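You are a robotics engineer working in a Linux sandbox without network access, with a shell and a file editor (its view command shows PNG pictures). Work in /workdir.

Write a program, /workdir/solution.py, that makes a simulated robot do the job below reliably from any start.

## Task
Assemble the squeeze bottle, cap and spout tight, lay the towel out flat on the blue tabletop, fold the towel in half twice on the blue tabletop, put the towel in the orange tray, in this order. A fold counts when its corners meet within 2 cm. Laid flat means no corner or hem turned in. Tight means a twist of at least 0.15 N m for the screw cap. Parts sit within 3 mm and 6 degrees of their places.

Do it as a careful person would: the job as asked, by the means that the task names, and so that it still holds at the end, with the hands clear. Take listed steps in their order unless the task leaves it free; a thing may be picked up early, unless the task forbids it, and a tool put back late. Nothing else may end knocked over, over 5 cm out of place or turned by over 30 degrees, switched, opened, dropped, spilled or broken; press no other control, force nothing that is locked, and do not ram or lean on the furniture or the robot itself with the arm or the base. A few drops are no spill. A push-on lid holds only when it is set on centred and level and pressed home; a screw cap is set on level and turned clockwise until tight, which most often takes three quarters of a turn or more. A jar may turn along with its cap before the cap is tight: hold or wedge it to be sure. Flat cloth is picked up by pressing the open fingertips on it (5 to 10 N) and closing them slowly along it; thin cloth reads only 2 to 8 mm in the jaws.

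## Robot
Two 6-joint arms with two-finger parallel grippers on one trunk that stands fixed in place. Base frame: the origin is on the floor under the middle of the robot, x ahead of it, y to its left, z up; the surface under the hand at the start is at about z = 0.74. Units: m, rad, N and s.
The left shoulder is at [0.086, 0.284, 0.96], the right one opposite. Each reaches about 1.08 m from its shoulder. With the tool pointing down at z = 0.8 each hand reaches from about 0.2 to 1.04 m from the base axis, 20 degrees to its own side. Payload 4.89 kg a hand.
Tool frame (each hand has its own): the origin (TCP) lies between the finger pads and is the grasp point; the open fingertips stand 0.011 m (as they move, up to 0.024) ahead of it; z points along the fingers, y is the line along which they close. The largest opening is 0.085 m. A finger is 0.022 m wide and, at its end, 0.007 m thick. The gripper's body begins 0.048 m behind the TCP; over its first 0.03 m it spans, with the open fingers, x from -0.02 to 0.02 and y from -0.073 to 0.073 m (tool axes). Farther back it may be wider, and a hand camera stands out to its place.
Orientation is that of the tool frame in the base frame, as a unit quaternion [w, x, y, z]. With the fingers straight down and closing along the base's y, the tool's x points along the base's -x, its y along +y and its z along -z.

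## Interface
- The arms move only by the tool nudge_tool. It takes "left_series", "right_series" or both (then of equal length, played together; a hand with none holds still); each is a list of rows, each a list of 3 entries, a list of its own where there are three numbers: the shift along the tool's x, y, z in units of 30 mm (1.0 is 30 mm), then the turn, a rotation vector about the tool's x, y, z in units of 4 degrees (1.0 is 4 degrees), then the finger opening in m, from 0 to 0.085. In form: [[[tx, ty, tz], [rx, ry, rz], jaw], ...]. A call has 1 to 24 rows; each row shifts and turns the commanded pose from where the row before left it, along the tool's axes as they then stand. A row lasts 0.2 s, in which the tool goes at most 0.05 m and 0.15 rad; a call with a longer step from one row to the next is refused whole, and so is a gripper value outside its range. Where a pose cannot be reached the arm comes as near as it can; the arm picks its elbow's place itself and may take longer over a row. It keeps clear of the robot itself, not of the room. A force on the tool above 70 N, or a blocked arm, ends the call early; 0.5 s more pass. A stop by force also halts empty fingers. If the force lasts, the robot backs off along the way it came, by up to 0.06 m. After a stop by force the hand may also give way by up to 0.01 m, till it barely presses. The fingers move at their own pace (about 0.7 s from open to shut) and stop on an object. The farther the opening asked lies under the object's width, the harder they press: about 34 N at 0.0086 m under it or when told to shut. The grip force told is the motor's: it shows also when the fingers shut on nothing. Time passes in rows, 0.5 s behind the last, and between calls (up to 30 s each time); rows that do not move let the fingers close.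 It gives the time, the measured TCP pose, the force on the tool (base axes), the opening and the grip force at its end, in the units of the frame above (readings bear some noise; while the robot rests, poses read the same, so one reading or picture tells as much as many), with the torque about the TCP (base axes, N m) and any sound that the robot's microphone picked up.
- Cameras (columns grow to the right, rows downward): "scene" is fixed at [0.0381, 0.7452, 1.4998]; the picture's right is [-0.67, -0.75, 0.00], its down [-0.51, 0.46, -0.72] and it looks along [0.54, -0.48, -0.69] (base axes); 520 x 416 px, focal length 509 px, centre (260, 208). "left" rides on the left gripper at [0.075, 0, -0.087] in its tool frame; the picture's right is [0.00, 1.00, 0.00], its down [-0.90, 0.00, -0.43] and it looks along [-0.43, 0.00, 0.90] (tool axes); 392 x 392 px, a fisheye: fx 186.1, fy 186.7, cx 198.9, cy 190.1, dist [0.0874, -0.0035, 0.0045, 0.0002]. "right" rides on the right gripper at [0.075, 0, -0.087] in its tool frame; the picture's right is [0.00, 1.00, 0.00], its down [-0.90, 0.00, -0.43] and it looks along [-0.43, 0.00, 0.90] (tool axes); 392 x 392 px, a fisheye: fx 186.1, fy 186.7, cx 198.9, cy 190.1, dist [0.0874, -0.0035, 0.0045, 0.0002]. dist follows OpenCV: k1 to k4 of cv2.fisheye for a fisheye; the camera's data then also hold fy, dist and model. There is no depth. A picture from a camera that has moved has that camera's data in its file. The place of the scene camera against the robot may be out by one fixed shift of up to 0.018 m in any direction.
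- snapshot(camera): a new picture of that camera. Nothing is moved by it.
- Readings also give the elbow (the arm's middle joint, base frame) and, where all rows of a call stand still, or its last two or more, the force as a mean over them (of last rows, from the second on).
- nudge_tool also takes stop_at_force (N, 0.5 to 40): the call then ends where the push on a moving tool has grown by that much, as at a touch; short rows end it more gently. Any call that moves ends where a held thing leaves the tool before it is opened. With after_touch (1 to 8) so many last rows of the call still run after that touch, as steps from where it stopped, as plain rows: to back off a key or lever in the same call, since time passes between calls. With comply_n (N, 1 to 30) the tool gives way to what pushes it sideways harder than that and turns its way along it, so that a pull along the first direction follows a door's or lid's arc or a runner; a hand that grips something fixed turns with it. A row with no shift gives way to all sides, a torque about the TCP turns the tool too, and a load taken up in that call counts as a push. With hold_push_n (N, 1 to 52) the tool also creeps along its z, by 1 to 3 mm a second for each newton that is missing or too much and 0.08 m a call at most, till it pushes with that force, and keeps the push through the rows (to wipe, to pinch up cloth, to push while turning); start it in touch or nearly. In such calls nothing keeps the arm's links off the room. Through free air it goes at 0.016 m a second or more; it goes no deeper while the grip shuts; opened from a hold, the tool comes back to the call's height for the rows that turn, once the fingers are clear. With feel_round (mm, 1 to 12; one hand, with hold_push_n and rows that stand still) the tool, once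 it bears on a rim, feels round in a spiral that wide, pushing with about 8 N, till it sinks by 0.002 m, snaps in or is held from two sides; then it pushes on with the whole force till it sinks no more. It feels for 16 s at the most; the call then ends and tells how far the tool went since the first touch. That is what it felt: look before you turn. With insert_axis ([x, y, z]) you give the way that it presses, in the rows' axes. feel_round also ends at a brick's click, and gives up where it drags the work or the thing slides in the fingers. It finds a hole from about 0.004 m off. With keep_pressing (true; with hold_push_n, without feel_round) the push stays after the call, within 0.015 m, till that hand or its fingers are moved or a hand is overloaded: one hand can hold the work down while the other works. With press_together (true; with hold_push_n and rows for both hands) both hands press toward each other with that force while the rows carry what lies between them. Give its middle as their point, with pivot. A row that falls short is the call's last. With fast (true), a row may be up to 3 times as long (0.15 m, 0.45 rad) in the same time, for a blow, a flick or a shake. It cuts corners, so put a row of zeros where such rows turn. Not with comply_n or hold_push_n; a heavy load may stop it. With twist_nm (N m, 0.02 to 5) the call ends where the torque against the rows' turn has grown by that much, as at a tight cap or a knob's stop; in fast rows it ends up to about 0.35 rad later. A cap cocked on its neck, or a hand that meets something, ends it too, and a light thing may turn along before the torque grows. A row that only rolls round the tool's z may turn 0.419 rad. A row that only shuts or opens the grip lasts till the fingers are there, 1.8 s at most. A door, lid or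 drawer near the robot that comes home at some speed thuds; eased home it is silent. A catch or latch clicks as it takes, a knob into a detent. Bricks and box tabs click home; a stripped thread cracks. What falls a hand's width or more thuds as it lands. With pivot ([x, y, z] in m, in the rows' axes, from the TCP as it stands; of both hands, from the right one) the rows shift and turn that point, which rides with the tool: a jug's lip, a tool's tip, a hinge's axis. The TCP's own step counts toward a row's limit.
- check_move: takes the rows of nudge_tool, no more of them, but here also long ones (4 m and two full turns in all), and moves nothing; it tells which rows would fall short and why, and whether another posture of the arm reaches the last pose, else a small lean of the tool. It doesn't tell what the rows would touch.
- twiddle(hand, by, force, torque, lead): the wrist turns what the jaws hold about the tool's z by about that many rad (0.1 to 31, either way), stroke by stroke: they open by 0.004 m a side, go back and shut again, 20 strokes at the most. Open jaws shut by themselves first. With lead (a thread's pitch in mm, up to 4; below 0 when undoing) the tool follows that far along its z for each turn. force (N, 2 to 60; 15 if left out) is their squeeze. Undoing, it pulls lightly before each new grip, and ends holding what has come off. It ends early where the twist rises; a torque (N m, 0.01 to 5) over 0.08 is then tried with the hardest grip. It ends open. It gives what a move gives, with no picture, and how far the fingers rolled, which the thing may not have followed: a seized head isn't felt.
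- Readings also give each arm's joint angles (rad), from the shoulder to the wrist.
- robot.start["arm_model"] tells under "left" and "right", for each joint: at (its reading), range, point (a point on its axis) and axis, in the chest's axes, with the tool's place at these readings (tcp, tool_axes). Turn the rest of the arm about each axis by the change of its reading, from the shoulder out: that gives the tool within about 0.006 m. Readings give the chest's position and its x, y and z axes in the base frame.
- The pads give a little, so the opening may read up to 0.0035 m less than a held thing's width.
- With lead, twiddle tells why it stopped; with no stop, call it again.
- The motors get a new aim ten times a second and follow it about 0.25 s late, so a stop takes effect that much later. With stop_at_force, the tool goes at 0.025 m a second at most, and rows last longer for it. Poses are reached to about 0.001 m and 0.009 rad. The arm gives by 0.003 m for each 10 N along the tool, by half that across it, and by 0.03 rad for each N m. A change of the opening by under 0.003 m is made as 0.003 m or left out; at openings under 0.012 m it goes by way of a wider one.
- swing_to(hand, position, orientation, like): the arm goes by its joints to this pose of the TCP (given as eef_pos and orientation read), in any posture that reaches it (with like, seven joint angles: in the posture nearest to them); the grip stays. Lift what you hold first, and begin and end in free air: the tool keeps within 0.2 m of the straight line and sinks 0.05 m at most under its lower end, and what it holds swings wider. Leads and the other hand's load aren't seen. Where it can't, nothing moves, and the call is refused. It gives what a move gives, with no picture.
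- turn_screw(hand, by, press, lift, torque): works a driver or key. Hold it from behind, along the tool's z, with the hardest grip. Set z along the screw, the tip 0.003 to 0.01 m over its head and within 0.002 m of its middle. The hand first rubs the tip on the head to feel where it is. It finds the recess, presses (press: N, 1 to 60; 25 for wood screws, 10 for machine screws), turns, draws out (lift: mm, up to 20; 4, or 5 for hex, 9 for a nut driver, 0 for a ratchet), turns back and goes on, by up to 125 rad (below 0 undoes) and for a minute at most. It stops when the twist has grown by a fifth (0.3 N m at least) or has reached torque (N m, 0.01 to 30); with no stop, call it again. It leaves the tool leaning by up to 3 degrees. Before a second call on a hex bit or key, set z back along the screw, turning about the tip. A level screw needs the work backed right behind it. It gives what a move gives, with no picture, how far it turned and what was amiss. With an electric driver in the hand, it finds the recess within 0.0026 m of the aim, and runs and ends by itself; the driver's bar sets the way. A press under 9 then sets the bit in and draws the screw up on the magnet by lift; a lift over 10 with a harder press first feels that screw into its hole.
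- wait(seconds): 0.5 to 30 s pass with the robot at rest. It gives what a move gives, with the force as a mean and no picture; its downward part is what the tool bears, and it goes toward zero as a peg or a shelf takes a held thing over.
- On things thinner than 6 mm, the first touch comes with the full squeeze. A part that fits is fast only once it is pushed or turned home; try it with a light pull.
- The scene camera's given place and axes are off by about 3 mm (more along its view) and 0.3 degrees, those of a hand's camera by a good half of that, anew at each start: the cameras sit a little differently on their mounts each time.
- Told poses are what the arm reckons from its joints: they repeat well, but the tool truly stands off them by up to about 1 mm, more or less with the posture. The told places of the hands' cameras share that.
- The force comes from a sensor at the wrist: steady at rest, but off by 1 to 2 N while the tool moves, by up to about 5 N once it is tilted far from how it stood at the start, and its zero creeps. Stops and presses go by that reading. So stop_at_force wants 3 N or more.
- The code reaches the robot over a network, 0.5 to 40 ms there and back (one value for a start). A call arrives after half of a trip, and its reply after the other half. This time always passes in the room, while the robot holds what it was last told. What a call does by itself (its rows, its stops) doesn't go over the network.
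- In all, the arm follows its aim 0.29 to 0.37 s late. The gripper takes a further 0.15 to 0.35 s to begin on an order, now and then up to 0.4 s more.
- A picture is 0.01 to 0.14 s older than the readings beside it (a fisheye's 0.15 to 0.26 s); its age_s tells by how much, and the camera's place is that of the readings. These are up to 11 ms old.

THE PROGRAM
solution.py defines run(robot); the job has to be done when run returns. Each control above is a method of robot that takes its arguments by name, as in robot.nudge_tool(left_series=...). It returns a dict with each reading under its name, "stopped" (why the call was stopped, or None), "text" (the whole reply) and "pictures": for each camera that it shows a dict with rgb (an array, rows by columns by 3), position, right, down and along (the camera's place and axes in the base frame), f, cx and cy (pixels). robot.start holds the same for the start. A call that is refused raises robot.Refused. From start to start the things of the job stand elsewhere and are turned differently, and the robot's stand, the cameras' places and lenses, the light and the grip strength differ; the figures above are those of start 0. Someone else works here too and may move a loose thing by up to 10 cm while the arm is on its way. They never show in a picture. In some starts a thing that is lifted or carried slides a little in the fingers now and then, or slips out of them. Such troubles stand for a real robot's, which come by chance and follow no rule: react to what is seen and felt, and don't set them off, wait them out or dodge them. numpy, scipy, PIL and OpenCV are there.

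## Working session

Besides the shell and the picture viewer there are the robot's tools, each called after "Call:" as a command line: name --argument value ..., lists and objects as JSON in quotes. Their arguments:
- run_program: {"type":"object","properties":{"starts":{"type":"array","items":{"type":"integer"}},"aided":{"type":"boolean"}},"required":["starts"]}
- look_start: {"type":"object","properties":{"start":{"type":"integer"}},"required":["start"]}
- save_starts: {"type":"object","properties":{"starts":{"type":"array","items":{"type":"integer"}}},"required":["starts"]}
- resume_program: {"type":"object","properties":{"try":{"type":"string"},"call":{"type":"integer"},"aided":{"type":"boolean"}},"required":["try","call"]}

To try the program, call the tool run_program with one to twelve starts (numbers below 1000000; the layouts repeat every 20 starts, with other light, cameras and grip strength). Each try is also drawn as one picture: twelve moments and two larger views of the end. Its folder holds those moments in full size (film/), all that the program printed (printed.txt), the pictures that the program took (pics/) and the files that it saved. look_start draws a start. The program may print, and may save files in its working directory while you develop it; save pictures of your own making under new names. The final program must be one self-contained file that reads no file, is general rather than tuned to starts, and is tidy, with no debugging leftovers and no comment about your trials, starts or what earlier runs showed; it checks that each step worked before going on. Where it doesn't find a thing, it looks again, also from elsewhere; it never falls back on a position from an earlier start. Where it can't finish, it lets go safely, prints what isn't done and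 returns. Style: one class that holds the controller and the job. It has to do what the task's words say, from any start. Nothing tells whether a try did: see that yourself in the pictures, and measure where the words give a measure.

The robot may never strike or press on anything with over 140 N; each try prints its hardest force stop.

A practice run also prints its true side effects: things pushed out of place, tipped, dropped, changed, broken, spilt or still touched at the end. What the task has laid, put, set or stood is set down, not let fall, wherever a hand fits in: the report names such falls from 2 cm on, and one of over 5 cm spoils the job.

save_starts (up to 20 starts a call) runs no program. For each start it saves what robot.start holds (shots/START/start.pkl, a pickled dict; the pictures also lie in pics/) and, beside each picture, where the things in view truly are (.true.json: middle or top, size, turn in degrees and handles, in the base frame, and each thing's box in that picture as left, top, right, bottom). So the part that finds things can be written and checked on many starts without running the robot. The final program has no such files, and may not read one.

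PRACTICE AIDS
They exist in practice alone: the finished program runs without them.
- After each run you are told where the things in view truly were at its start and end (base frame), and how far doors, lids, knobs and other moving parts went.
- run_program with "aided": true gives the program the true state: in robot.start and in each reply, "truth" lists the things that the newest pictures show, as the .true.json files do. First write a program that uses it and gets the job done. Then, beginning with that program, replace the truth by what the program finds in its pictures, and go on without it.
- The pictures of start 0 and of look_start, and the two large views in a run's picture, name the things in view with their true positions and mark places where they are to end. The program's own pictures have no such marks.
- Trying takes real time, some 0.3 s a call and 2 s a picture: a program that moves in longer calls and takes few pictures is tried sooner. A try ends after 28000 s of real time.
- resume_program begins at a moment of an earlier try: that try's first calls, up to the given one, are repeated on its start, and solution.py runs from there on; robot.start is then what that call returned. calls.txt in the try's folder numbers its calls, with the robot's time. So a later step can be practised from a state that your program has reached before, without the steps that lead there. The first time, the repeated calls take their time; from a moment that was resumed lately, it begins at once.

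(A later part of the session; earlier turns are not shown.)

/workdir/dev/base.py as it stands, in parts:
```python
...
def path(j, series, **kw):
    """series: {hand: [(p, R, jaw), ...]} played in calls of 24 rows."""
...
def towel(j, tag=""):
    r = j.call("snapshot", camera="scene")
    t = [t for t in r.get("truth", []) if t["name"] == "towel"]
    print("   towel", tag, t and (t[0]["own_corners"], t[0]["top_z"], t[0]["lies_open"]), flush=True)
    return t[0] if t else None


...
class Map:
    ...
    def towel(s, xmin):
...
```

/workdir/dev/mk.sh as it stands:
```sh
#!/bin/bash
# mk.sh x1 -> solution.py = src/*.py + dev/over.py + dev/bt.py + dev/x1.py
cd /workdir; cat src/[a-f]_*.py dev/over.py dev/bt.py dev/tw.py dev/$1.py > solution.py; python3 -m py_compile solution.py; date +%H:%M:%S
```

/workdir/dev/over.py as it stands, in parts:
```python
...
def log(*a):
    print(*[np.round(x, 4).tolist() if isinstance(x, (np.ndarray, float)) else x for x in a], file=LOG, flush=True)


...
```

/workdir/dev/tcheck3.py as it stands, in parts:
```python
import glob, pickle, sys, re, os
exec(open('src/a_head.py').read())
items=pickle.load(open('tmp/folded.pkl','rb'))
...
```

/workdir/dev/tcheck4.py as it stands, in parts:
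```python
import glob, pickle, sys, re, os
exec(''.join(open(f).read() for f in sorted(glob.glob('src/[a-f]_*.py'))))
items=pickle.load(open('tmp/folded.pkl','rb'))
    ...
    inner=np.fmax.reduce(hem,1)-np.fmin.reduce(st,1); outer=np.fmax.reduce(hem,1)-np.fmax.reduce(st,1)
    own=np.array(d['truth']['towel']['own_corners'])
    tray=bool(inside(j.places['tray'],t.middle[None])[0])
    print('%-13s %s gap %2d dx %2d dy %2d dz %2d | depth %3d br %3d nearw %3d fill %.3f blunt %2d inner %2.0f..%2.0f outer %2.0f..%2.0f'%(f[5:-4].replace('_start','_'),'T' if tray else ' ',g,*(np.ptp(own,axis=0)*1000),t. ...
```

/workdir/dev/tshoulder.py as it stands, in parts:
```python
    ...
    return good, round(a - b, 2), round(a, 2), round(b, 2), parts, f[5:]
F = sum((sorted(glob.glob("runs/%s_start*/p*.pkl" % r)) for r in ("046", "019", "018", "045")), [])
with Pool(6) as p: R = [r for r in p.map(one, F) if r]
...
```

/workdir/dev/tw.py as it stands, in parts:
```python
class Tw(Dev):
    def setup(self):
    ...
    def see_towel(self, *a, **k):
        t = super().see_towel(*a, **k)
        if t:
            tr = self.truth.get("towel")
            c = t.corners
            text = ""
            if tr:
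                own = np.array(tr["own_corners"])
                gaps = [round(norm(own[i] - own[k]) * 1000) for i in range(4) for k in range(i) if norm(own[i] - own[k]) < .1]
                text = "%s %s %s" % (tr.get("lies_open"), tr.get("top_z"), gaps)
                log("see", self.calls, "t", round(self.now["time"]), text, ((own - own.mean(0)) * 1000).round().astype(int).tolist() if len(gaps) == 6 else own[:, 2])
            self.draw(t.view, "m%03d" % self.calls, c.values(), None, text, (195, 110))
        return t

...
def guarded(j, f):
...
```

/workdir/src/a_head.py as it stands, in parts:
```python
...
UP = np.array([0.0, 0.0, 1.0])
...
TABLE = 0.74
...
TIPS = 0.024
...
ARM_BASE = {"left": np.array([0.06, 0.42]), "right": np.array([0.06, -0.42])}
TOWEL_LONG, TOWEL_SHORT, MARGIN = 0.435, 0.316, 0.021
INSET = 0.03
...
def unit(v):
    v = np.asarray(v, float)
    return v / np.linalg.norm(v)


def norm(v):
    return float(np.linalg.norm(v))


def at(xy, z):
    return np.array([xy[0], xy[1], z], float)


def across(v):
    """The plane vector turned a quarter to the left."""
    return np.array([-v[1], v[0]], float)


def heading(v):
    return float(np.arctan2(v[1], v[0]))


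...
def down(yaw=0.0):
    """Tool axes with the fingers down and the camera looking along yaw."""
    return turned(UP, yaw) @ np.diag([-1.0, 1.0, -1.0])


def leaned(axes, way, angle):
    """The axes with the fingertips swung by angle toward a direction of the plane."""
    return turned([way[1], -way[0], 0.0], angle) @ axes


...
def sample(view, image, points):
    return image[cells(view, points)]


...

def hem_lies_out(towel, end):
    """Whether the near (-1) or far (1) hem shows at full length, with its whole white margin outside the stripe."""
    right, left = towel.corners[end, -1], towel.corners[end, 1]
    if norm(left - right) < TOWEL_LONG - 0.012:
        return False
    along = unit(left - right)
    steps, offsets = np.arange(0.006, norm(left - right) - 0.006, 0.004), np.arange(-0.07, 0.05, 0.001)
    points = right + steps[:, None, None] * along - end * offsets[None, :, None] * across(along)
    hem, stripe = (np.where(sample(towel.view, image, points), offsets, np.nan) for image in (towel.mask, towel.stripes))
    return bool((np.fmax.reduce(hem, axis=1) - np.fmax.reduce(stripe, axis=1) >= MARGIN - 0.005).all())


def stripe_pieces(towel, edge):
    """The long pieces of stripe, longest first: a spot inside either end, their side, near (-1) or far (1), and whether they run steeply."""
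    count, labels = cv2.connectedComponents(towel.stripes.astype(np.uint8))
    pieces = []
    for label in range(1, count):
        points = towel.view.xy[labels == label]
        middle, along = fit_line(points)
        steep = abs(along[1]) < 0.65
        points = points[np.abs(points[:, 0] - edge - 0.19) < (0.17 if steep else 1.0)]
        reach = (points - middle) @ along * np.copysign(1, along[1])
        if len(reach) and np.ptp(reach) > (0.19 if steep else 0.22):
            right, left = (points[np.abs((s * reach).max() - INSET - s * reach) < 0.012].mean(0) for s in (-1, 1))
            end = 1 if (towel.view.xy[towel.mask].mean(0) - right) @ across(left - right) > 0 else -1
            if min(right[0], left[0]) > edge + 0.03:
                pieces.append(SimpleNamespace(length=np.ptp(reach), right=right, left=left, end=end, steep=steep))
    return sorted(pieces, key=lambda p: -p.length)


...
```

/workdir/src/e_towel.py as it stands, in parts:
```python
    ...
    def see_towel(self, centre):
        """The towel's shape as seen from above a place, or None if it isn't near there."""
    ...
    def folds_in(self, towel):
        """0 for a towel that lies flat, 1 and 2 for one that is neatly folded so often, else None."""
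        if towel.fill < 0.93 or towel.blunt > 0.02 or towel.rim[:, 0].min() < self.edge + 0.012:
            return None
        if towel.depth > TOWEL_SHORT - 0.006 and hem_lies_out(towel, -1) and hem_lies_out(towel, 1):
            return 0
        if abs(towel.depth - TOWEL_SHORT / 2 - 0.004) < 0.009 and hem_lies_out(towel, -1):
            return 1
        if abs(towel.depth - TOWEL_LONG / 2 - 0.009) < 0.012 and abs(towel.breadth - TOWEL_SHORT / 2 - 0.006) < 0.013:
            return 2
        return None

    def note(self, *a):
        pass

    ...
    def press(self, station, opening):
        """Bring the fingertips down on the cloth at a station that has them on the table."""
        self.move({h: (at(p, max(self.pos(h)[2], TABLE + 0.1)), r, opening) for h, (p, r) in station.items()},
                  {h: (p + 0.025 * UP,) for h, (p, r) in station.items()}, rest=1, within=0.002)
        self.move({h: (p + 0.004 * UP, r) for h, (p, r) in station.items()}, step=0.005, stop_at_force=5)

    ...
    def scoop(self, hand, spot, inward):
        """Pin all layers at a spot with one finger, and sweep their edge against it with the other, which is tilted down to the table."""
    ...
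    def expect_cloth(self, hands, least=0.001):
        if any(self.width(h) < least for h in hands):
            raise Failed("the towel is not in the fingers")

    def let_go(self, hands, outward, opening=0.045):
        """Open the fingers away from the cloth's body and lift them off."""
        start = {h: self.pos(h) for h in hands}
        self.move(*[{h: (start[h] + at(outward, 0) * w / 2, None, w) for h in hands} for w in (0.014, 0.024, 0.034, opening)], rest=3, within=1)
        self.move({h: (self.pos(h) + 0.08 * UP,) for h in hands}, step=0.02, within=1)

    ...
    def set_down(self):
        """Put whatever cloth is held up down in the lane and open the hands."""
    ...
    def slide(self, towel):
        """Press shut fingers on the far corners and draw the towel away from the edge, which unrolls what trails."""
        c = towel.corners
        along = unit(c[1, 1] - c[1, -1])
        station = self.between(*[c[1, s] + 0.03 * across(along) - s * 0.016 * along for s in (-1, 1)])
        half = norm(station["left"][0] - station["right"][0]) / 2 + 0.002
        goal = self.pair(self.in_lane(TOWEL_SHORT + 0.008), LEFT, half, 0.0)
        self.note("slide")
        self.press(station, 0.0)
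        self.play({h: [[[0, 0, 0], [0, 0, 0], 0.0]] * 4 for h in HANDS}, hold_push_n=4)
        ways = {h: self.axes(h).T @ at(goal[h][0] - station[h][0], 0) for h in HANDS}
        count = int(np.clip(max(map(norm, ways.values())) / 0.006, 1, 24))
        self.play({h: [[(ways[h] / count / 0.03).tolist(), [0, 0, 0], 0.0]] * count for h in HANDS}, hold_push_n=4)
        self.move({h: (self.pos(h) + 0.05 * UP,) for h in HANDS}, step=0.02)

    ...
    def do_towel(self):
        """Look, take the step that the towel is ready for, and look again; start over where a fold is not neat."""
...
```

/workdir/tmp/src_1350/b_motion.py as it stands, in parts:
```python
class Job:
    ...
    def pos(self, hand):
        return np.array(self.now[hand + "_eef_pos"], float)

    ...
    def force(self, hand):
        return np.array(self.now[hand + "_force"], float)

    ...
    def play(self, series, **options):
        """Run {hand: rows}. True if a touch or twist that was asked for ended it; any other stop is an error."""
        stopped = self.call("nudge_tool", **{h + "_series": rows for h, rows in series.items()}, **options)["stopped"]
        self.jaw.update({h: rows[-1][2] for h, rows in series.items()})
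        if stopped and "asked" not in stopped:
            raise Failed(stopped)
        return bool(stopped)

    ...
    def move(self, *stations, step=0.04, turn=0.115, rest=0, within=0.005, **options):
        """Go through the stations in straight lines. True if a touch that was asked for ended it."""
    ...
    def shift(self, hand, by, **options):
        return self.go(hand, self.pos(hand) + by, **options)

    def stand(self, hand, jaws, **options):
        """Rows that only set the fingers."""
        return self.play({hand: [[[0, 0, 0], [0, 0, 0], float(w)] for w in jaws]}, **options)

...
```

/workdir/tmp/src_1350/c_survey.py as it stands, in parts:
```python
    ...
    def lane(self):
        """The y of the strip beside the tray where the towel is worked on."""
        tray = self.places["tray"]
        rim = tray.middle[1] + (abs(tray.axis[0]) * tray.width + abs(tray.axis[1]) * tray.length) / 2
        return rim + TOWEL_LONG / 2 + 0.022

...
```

View /workdir/tmp/m.png

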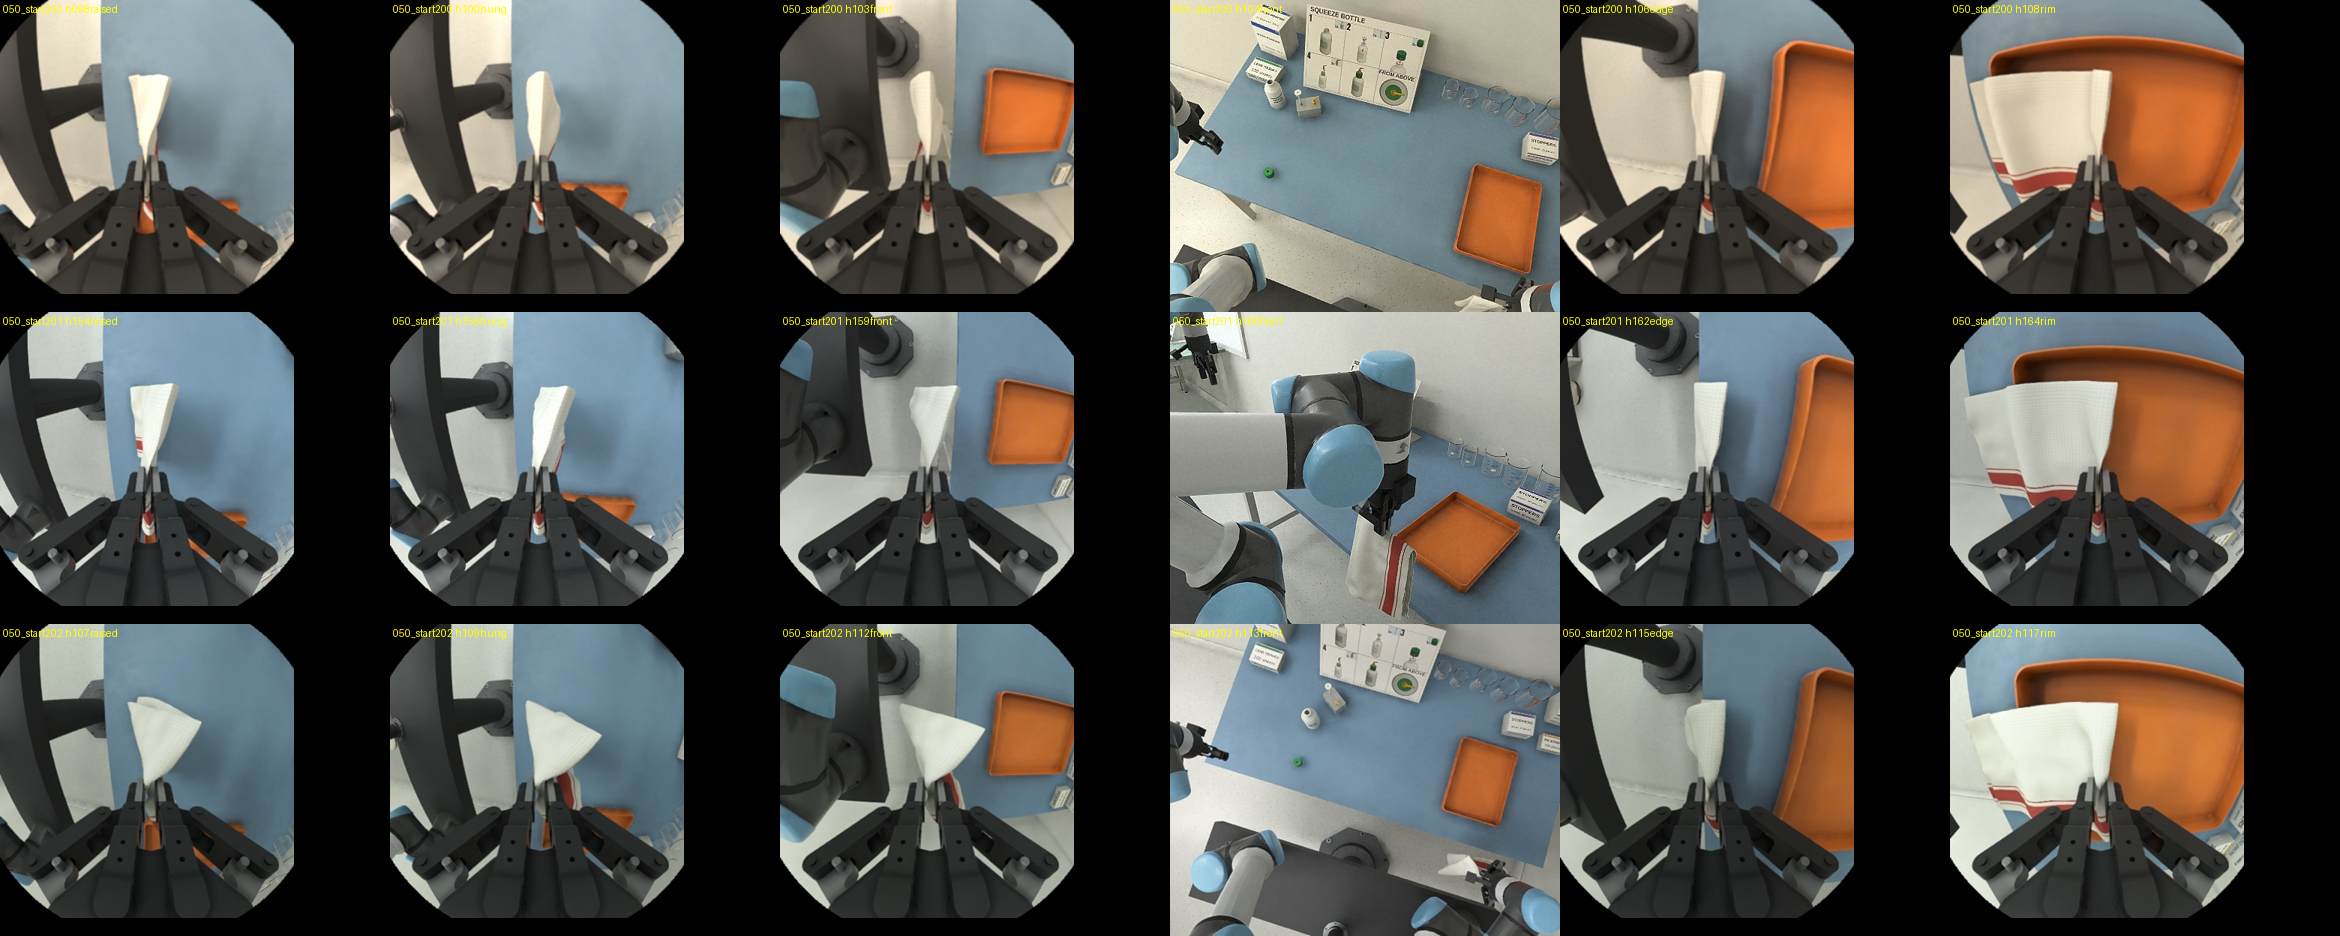

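```bash
cd /workdir; python3 - <<'EOF'
import re
p='src/a_head.py'; s=open(p).read()
old=s[s.index('def hem_lies_out'):s.index('def stripe_pieces')]
new='''def stripe_depths(towel, start, end, skip):
    """How far the stripe's outer and inner border lie inside the outline, along a side that has the towel to its left."""
    along = unit(end - start)
    steps, offsets = np.arange(skip, norm(end - start) - skip, 0.004), np.arange(-0.05, 0.09, 0.001)
    points = start + steps[:, None, None] * along + offsets[None, :, None] * across(along)
    cloth, stripe = (np.where(sample(towel.view, image, points), offsets, np.nan) for image in (towel.mask, towel.stripes))
    hem = np.fmin.reduce(cloth, axis=1)
    return np.fmin.reduce(stripe, axis=1) - hem, np.fmax.reduce(stripe, axis=1) - hem


def hem_lies_out(towel, end):
    """Whether the near (-1) or far (1) hem shows at full length, with its whole white margin outside the stripe."""
    side = towel.corners[end, -end], towel.corners[end, end]
    return norm(side[1] - side[0]) > TOWEL_LONG - 0.012 and bool((stripe_depths(towel, *side, 0.006)[0] >= MARGIN - 0.005).all())


def hems_meet(towel, start, end):
    """Whether the layers' hems lie on each other along a side: no lower one shows much beyond the top one."""
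    outer, inner = stripe_depths(towel, start, end, 0.012)
    return bool(((outer >= MARGIN - 0.005) & (inner <= MARGIN + STRIPE + 0.013)).all())


'''
s=s.replace(old,new).replace('TOWEL_LONG, TOWEL_SHORT, MARGIN = 0.435, 0.316, 0.021','TOWEL_LONG, TOWEL_SHORT, MARGIN, STRIPE = 0.435, 0.316, 0.021, 0.021')
open(p,'w').write(s)
EOF
cat > dev/tcheck5.py <<'EOF'
import glob, pickle, sys, re, os
exec(''.join(open(f).read() for f in sorted(glob.glob('src/[a-f]_*.py'))))
class J(Job):
    def __init__(s,d):
        s.d=d; s.edge=d['edge']; s.places={}
        t=d['truth']['tray']
        s.places['tray']=SimpleNamespace(middle=np.array(t.get('centre',t.get('top'))[:2]),axis=np.array([1.,0]),length=.3,width=.225,height=.035)
    def look_down(s,c): return s.d['pic']
rows=[];flat=[]
for f in sorted(sum([glob.glob('runs/%s_start*/p*.pkl'%r) for r in sys.argv[1:]],[])):
    n=os.path.basename(f)[1:4]
    if not os.path.exists(os.path.dirname(f)+'/m'+n+'.png'): continue
    d=pickle.load(open(f,'rb')); tr=d['truth'].get('towel')
    if not tr or 'tray' not in d['truth']: continue
    own=np.array(tr['own_corners']); j=J(d)
    t=j.see_towel(own.mean(0)[:2]+[.03,0])
    if t is None: continue
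    name=f[5:-4].replace('_start','_')
    if t.depth<.19 and t.breadth>.41:
        g=[norm(own[i]-own[k]) for i in range(4) for k in range(i) if norm(own[i]-own[k])<.2]
        o,i=stripe_depths(t,t.corners[-1,1],t.corners[-1,-1],.012)
        rows.append((max(g) if len(g)==2 else 1,'%-13s %s gaps %s | depth %3d br %3d fill %.3f blunt %2d outer %2.0f inner %2.0f'%(name,j.folds_in(t),[round(x*1000) for x in g],t.depth*1000,t.breadth*1000,t.fill,t.blunt*1000,o.min()*1000,i.max()*1000)))
    if t.depth>.29 and t.breadth>.42 and t.fill>.92:
        flat.append((tr['lies_open'],'%-13s %s open %s top %s cz %s | depth %3d br %3d fill %.3f blunt %2d'%(name,j.folds_in(t),tr['lies_open'],tr['top_z'],round(own[:,2].max()*1000-740),t.depth*1000,t.breadth*1000,t.fill,t.blunt*1000)))
for r in sorted(rows): print(r[1])
print()
for r in sorted(flat): print(r[1])
EOF
python3 dev/tcheck5.py 041 049 050 053 2>&1 | awk 'NF==0{p=1} {print}' | cut -c1-110
```

```text
049_105/p214  1 gaps [5, 5] | depth 167 br 459 fill 0.957 blunt 11 outer 21 inner 44
053_242/p069  1 gaps [5, 5] | depth 167 br 457 fill 0.955 blunt 12 outer 21 inner 43
050_201/p121  1 gaps [5, 5] | depth 166 br 459 fill 0.963 blunt 12 outer 21 inner 43
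050_209/p080  1 gaps [5, 6] | depth 168 br 451 fill 0.963 blunt 10 outer 21 inner 43
050_204/p101  1 gaps [5, 6] | depth 167 br 460 fill 0.950 blunt 13 outer 21 inner 43
053_242/p182  1 gaps [6, 3] | depth 166 br 457 fill 0.960 blunt 11 outer 20 inner 43
050_209/p061  1 gaps [5, 7] | depth 166 br 453 fill 0.960 blunt 11 outer 21 inner 43
049_110/p197  1 gaps [7, 5] | depth 167 br 458 fill 0.959 blunt 12 outer 22 inner 43
050_202/p076  1 gaps [6, 7] | depth 165 br 455 fill 0.959 blunt 12 outer 21 inner 43
049_107/p178  1 gaps [7, 4] | depth 167 br 459 fill 0.956 blunt 11 outer 21 inner 43
053_222/p063  1 gaps [5, 7] | depth 165 br 455 fill 0.960 blunt 13 outer 21 inner 43
050_211/p062  1 gaps [7, 7] | depth 164 br 463 fill 0.963 blunt 12 outer 21 inner 43
041_12/p067   1 gaps [7, 7] | depth 164 br 458 fill 0.959 blunt 12 outer 21 inner 43
050_210/p073  1 gaps [6, 7] | depth 162 br 449 fill 0.954 blunt 12 outer 20 inner 42
050_211/p083  1 gaps [7, 6] | depth 166 br 456 fill 0.967 blunt 10 outer 21 inner 43
049_111/p204  1 gaps [5, 7] | depth 165 br 455 fill 0.960 blunt 11 outer 21 inner 43
050_201/p100  1 gaps [5, 7] | depth 164 br 460 fill 0.965 blunt 13 outer 21 inner 43
049_104/p216  1 gaps [7, 7] | depth 164 br 458 fill 0.960 blunt 12 outer 21 inner 43
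053_232/p066  1 gaps [8, 7] | depth 165 br 458 fill 0.955 blunt 12 outer 21 inner 43
049_108/p187  1 gaps [4, 8] | depth 164 br 458 fill 0.958 blunt 17 outer 21 inner 43
049_101/p180  1 gaps [7, 8] | depth 164 br 455 fill 0.960 blunt 12 outer 21 inner 42
041_8/p065    1 gaps [5, 8] | depth 164 br 454 fill 0.963 blunt 12 outer 21 inner 43
050_205/p086  1 gaps [8, 7] | depth 170 br 457 fill 0.943 blunt 13 outer 21 inner 43
049_119/p194  1 gaps [6, 8] | depth 165 br 458 fill 0.956 blunt 12 outer 21 inner 43
053_220/p063  1 gaps [8, 4] | depth 164 br 454 fill 0.962 blunt 14 outer 21 inner 44
053_240/p062  1 gaps [7, 8] | depth 169 br 463 fill 0.950 blunt 14 outer 22 inner 43
053_228/p092  1 gaps [8, 7] | depth 164 br 453 fill 0.953 blunt 15 outer 21 inner 42
050_200/p067  1 gaps [5, 8] | depth 167 br 460 fill 0.959 blunt 12 outer 22 inner 43
049_102/p181  1 gaps [7, 9] | depth 165 br 458 fill 0.959 blunt 12 outer 22 inner 43
050_205/p067  1 gaps [9, 6] | depth 168 br 458 fill 0.939 blunt 14 outer 20 inner 43
041_2/p060    1 gaps [8, 9] | depth 165 br 455 fill 0.955 blunt 13 outer 20 inner 43
041_13/p071   1 gaps [10, 5] | depth 164 br 456 fill 0.946 blunt 17 outer 22 inner 41
050_208/p064  1 gaps [10, 7] | depth 164 br 457 fill 0.954 blunt 16 outer 19 inner 42
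053_238/p073  1 gaps [7, 10] | depth 167 br 455 fill 0.952 blunt 11 outer 21 inner 43
049_116/p173  1 gaps [9, 10] | depth 167 br 458 fill 0.955 blunt 13 outer 22 inner 43
053_228/p201  1 gaps [17, 6] | depth 164 br 451 fill 0.948 blunt 16 outer 21 inner 42
053_242/p130  None gaps [9, 18] | depth 183 br 426 fill 0.822 blunt 35 outer 15 inner 46
050_203/p014  None gaps [61, 14] | depth 161 br 508 fill 0.681 blunt 112 outer nan inner nan
050_206/p002  None gaps [81, 183, 80] | depth 187 br 479 fill 0.598 blunt 138 outer nan inner nan
050_206/p069  None gaps [92, 177, 100] | depth 186 br 410 fill 0.564 blunt 89 outer nan inner nan
053_226/p002  None gaps [81, 183, 80] | depth 187 br 473 fill 0.611 blunt 138 outer nan inner nan

049_104/p140  None open 0.85 top 0.773 cz 1 | depth 292 br 443 fill 0.929 blunt 31
050_207/p088  None open 0.85 top 0.762 cz 1 | depth 290 br 440 fill 0.933 blunt 20
053_222/p149  None open 0.86 top 0.77 cz 1 | depth 308 br 440 fill 0.924 blunt 15
049_116/p137  None open 0.87 top 0.77 cz 1 | depth 296 br 439 fill 0.966 blunt 60
053_228/p166  None open 0.88 top 0.754 cz 10 | depth 291 br 447 fill 0.933 blunt 15
049_105/p165  None open 0.89 top 0.765 cz 1 | depth 314 br 434 fill 0.936 blunt 37
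049_111/p145  None open 0.89 top 0.772 cz 1 | depth 316 br 420 fill 0.954 blunt 47
050_201/p052  None open 0.89 top 0.768 cz 2 | depth 310 br 448 fill 0.930 blunt 15
050_210/p030  None open 0.89 top 0.768 cz 1 | depth 292 br 453 fill 0.939 blunt 18
053_228/p044  None open 0.89 top 0.769 cz 1 | depth 298 br 455 fill 0.931 blunt 21
053_228/p057  None open 0.89 top 0.767 cz 2 | depth 293 br 462 fill 0.939 blunt 20
041_2/p028    None open 0.9 top 0.768 cz 1 | depth 302 br 455 fill 0.929 blunt 19
049_104/p155  None open 0.9 top 0.769 cz 8 | depth 301 br 453 fill 0.937 blunt 14
049_110/p162  None open 0.9 top 0.769 cz 1 | depth 306 br 462 fill 0.921 blunt 22
049_119/p159  None open 0.9 top 0.767 cz 1 | depth 304 br 462 fill 0.921 blunt 16
050_207/p028  None open 0.9 top 0.769 cz 1 | depth 303 br 452 fill 0.935 blunt 19
053_220/p163  None open 0.9 top 0.761 cz 7 | depth 309 br 445 fill 0.938 blunt 24
053_240/p029  None open 0.9 top 0.764 cz 1 | depth 307 br 448 fill 0.952 blunt 23
053_242/p145  None open 0.9 top 0.75 cz 10 | depth 297 br 448 fill 0.966 blunt 11
049_105/p178  None open 0.91 top 0.767 cz 1 | depth 306 br 463 fill 0.923 blunt 19
049_107/p141  None open 0.91 top 0.769 cz 1 | depth 298 br 473 fill 0.928 blunt 19
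049_111/p170  None open 0.91 top 0.768 cz 2 | depth 301 br 467 fill 0.923 blunt 18
050_201/p065  None open 0.91 top 0.768 cz 2 | depth 302 br 460 fill 0.936 blunt 18
050_204/p066  None open 0.91 top 0.77 cz 2 | depth 316 br 446 fill 0.925 blunt 16
053_220/p028  None open 0.91 top 0.77 cz 1 | depth 310 br 448 fill 0.934 blunt 26
053_221/p095  None open 0.91 top 0.771 cz 30 | depth 313 br 449 fill 0.927 blunt 32
053_222/p162  None open 0.91 top 0.767 cz 8 | depth 313 br 445 fill 0.925 blunt 20
041_12/p033   None open 0.93 top 0.768 cz 1 | depth 314 br 444 fill 0.940 blunt 16
053_226/p096  None open 0.93 top 0.757 cz 16 | depth 310 br 439 fill 0.944 blunt 17
053_228/p030  None open 0.93 top 0.76 cz 1 | depth 311 br 432 fill 0.943 blunt 37
041_1/p147    None open 0.94 top 0.76 cz 16 | depth 314 br 447 fill 0.953 blunt 39
050_200/p031  None open 0.94 top 0.763 cz 1 | depth 318 br 450 fill 0.937 blunt 32
050_202/p026  None open 0.95 top 0.763 cz 1 | depth 312 br 438 fill 0.965 blunt 33
050_207/p074  None open 0.95 top 0.776 cz 36 | depth 317 br 441 fill 0.926 blunt 53
053_238/p029  None open 0.95 top 0.76 cz 4 | depth 319 br 439 fill 0.948 blunt 20
049_110/p241  None open 0.96 top 0.761 cz 20 | depth 315 br 452 fill 0.953 blunt 31
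053_220/p150  None open 0.96 top 0.763 cz 9 | depth 312 br 444 fill 0.963 blunt 42
050_208/p031  None open 0.97 top 0.766 cz 26 | depth 319 br 451 fill 0.936 blunt 34
053_232/p033  None open 0.97 top 0.754 cz 1 | depth 319 br 443 fill 0.970 blunt 16
049_101/p167  0 open 0.99 top 0.745 cz 4 | depth 320 br 445 fill 0.978 blunt 10
049_116/p161  0 open 0.99 top 0.745 cz 1 | depth 324 br 444 fill 0.979 blunt 10
050_200/p055  0 open 0.99 top 0.747 cz 1 | depth 324 br 450 fill 0.974 blunt 11
050_202/p063  0 open 0.99 top 0.744 cz 1 | depth 320 br 446 fill 0.979 blunt  9
050_205/p055  0 open 0.99 top 0.765 cz 25 | depth 324 br 450 fill 0.971 blunt  9
053_220/p052  0 open 0.99 top 0.749 cz 1 | depth 320 br 445 fill 0.978 blunt 13
053_226/p122  0 open 0.99 top 0.755 cz 15 | depth 321 br 444 fill 0.964 blunt 10
053_238/p060  0 open 0.99 top 0.747 cz 2 | depth 322 br 445 fill 0.976 blunt  8
041_12/p056   0 open 1.0 top 0.748 cz 3 | depth 322 br 446 fill 0.980 blunt  9
041_13/p058   0 open 1.0 top 0.746 cz 3 | depth 319 br 445 fill 0.973 blunt 11
041_2/p049    0 open 1.0 top 0.745 cz 1 | depth 320 br 447 fill 0.978 blunt 10
041_8/p054    0 open 1.0 top 0.749 cz 4 | depth 318 br 443 fill 0.983 blunt  9
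049_102/p170  0 open 1.0 top 0.745 cz 1 | depth 321 br 448 fill 0.983 blunt  9
049_104/p205  0 open 1.0 top 0.748 cz 3 | depth 321 br 451 fill 0.976 blunt 10
049_105/p203  0 open 1.0 top 0.746 cz 6 | depth 323 br 451 fill 0.983 blunt  9
049_107/p165  0 open 1.0 top 0.747 cz 1 | depth 324 br 450 fill 0.981 blunt  8
049_108/p176  0 open 1.0 top 0.746 cz 1 | depth 321 br 447 fill 0.979 blunt  9
049_110/p185  0 open 1.0 top 0.745 cz 1 | depth 323 br 449 fill 0.981 blunt  9
049_111/p193  0 open 1.0 top 0.744 cz 1 | depth 322 br 447 fill 0.981 blunt  8
049_119/p183  0 open 1.0 top 0.745 cz 5 | depth 322 br 448 fill 0.977 blunt 10
050_201/p089  0 open 1.0 top 0.746 cz 5 | depth 323 br 450 fill 0.979 blunt  9
050_204/p088  0 open 1.0 top 0.747 cz 1 | depth 323 br 450 fill 0.979 blunt  9
050_208/p053  0 open 1.0 top 0.751 cz 6 | depth 322 br 446 fill 0.975 blunt  8
050_209/p050  0 open 1.0 top 0.745 cz 1 | depth 322 br 448 fill 0.977 blunt  8
050_210/p062  0 open 1.0 top 0.745 cz 1 | depth 316 br 440 fill 0.981 blunt  8
050_211/p051  0 open 1.0 top 0.75 cz 10 | depth 324 br 450 fill 0.974 blunt  8
053_222/p052  0 open 1.0 top 0.745 cz 1 | depth 322 br 449 fill 0.976 blunt 10
053_228/p081  0 open 1.0 top 0.747 cz 1 | depth 319 br 446 fill 0.970 blunt 12
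053_228/p188  0 open 1.0 top 0.752 cz 12 | depth 320 br 445 fill 0.967 blunt  9
053_232/p055  0 open 1.0 top 0.747 cz 1 | depth 321 br 446 fill 0.981 blunt  8
053_233/p115  0 open 1.0 top 0.751 cz 11 | depth 322 br 447 fill 0.978 blunt 10
053_240/p051  0 open 1.0 top 0.746 cz 2 | depth 325 br 450 fill 0.981 blunt 10
053_242/p058  0 open 1.0 top 0.745 cz 1 | depth 323 br 451 fill 0.980 blunt  9
053_242/p169  0 open 1.0 top 0.745 cz 4 | depth 325 br 449 fill 0.983 blunt  8
```

```bash
cd /workdir; python3 - <<'EOF'
p='src/e_towel.py'; s=open(p).read()
old=s[s.index('        if towel.fill < 0.93'):s.index('    def note')]
new='''        c = towel.corners
        if towel.fill < 0.93 or towel.blunt > 0.02 or towel.rim[:, 0].min() < self.edge + 0.012:
            return None
        if towel.depth > TOWEL_SHORT - 0.006 and hem_lies_out(towel, -1) and hem_lies_out(towel, 1):
            return 0
        if abs(towel.depth - TOWEL_SHORT / 2 - 0.005) < 0.008 and hem_lies_out(towel, -1) and hems_meet(towel, c[-1, 1], c[-1, -1]):
            return 1
        if abs(towel.depth - TOWEL_LONG / 2 - 0.009) < 0.009 and abs(towel.breadth - TOWEL_SHORT / 2 - 0.007) < 0.008 and towel.blunt < 0.015:
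            return 2 if any(hems_meet(towel, c[s, s], c[-s, s]) for s in (-1, 1)) else None
        return None

'''
s=s.replace(old,new)
open(p,'w').write(s)
EOF
cat > dev/w5.py <<'EOF'


class Stop(Exception):
    pass


class W5(Tw):
    cap = 300

    def find_towel(self, expected):
        t = super().find_towel(expected)
        if self.now["time"] - self.robot.start["time"] > self.cap: raise Stop("cap")
        return t

    def fold_lengthwise(self, towel):
        self.cap = max(self.cap, self.now["time"] + 100)
        super().fold_lengthwise(towel)

    def fold_across(self, towel):
        self.cap = max(self.cap, self.now["time"] + 60)
        log("  sense", 1 if self.lane() < 0.01 else -1)
        super().fold_across(towel)

    def carry(self, towel, offset, step):
        hand, tray, c = "right", self.places["tray"], towel.corners
        inward = across(unit(c[1, 1] - c[1, -1]))
        side = np.sign((towel.view.xy[towel.stripes].mean(0) - towel.middle) @ towel.left)
        spot = (c[1, 1] + c[1, -1]) / 2 + 0.028 * inward + side * offset * towel.left
        self.scoop(hand, spot, inward)
        axes = down(heading(across(-tray.axis)))
        edge = min(-0.18, (self.edge - tray.middle[0]) / tray.axis[0])
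        path = [(edge - 0.07, 0.25, 0), (edge - 0.07, 0.08, 0.3), (edge + 0.02, 0.045, 0.2), (-0.175, 0.085, 0.1), (-0.13, 0.085, 0),
                (-0.07, 0.05, 0), (0.054, 0.04, 0), (0.077, 0.018, 0)]
        poses = [(at(tray.middle + along * tray.axis + side * offset * across(tray.axis), TABLE + height), leaned(axes, -tray.axis, pitch)) for along, height, pitch in path]
        stations = [{hand: (tips - TIPS * r[:, 2], r)} for tips, r in poses]
        self.move({hand: (at(spot + 0.10 * inward, TABLE + TIPS + 0.185),)}, step=0.018)
        self.move({hand: (at(spot + 0.12 * inward, TABLE + TIPS + 0.25),)}, stations[0], step=step, rest=3)
        self.expect_cloth([hand])
        self.move(*stations[1:], step=0.012)
        self.let_go([hand], tray.axis, 0.04)

    def offset(self, towel):
        c = towel.corners
        side = np.sign((towel.view.xy[towel.stripes].mean(0) - towel.middle) @ towel.left)
        inner = stripe_depths(towel, c[side, side], c[-side, side], 0.012)[1]
        return side, np.nanmax(inner) - MARGIN - STRIPE

    def put_in_tray(self, towel):
        self.cap = 1e9
        tray = self.places["tray"]
        for k in range(3):
            offset, step = ((0.0, 0.012), (0.015, 0.012))[(self.variant + k) % 2]
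            log("TEST carry", offset, step)
            try:
                self.carry(towel, offset, step)
            except Failed as error:
                log("  failed", error)
                self.set_down()
            towel = self.find_towel(tray.middle)
            side, off = self.offset(towel)
            log("  check", self.folds_in(towel), off, towel.depth, towel.breadth)
            if towel.fill < 0.88:
                break
            if off > 0.011:
                log("TEST stroke")
                spot = towel.corners[-1, side] + 0.03 * towel.far - side * (off + 0.03) * towel.left
                self.stroke(spot, side * (off - 0.002) * towel.left, 2)
                towel = self.find_towel(tray.middle)
                log("  check", self.folds_in(towel), self.offset(towel)[1], towel.depth, towel.breadth)
        raise Stop("done")

    def stroke(self, spot, way, push):
        hand = "right"
        self.press({hand: (at(spot, TABLE + 0.006 + TIPS), down())}, 0.0)
        self.stand(hand, [0.0] * 4, hold_push_n=push)
        log("  stroke", push, way[1], self.pos(hand), self.force(hand))
        count = int(np.ceil(norm(way) / 0.003))
        self.play({hand: [[(self.axes(hand).T @ at(way, 0) / count / 0.03).tolist(), [0, 0, 0], 0.0]] * count}, hold_push_n=push)
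        self.shift(hand, 0.06 * UP, step=0.02)


def run(robot):
    import os
    j = W5(robot); j.setup()
    j.variant = int(os.getcwd().split("start")[-1]) // 20
    def f():
        j.do_towel()
        log("END", j.now["time"])
    guarded(j, f)
EOF
sh dev/mk.sh w5; python3 dev/tcheck5.py 049 050 | grep -c " 1 gaps"; sed -i "s/print('%-13s %s gap/print(j.folds_in(t),'%-13s %s gap/" dev/tcheck4.py; python3 dev/tcheck4.py 2>&1 | awk '{printf "%s:%s ", ($3=="T"?$5:$4), $1}'
```

```text
14:24:14
23
6:2 7:2 7:2 7:2 7:2 7:2 7:2 7:2 7:2 7:2 8:2 8:2 8:2 9:2 9:2 9:2 10:2 10:2 10:2 11:2 12:2 12:2 12:2 14:2 15:2 17:2 17:2 17:None 17:None 18:2 19:2 19:None 19:None 20:2 20:2 21:2 22:2 24:None 25:None 28:2 30:None 30:2 34:None 38:None 40:None 40:None 48:None 54:None 74:None 78:None 81:None 89:None 
```

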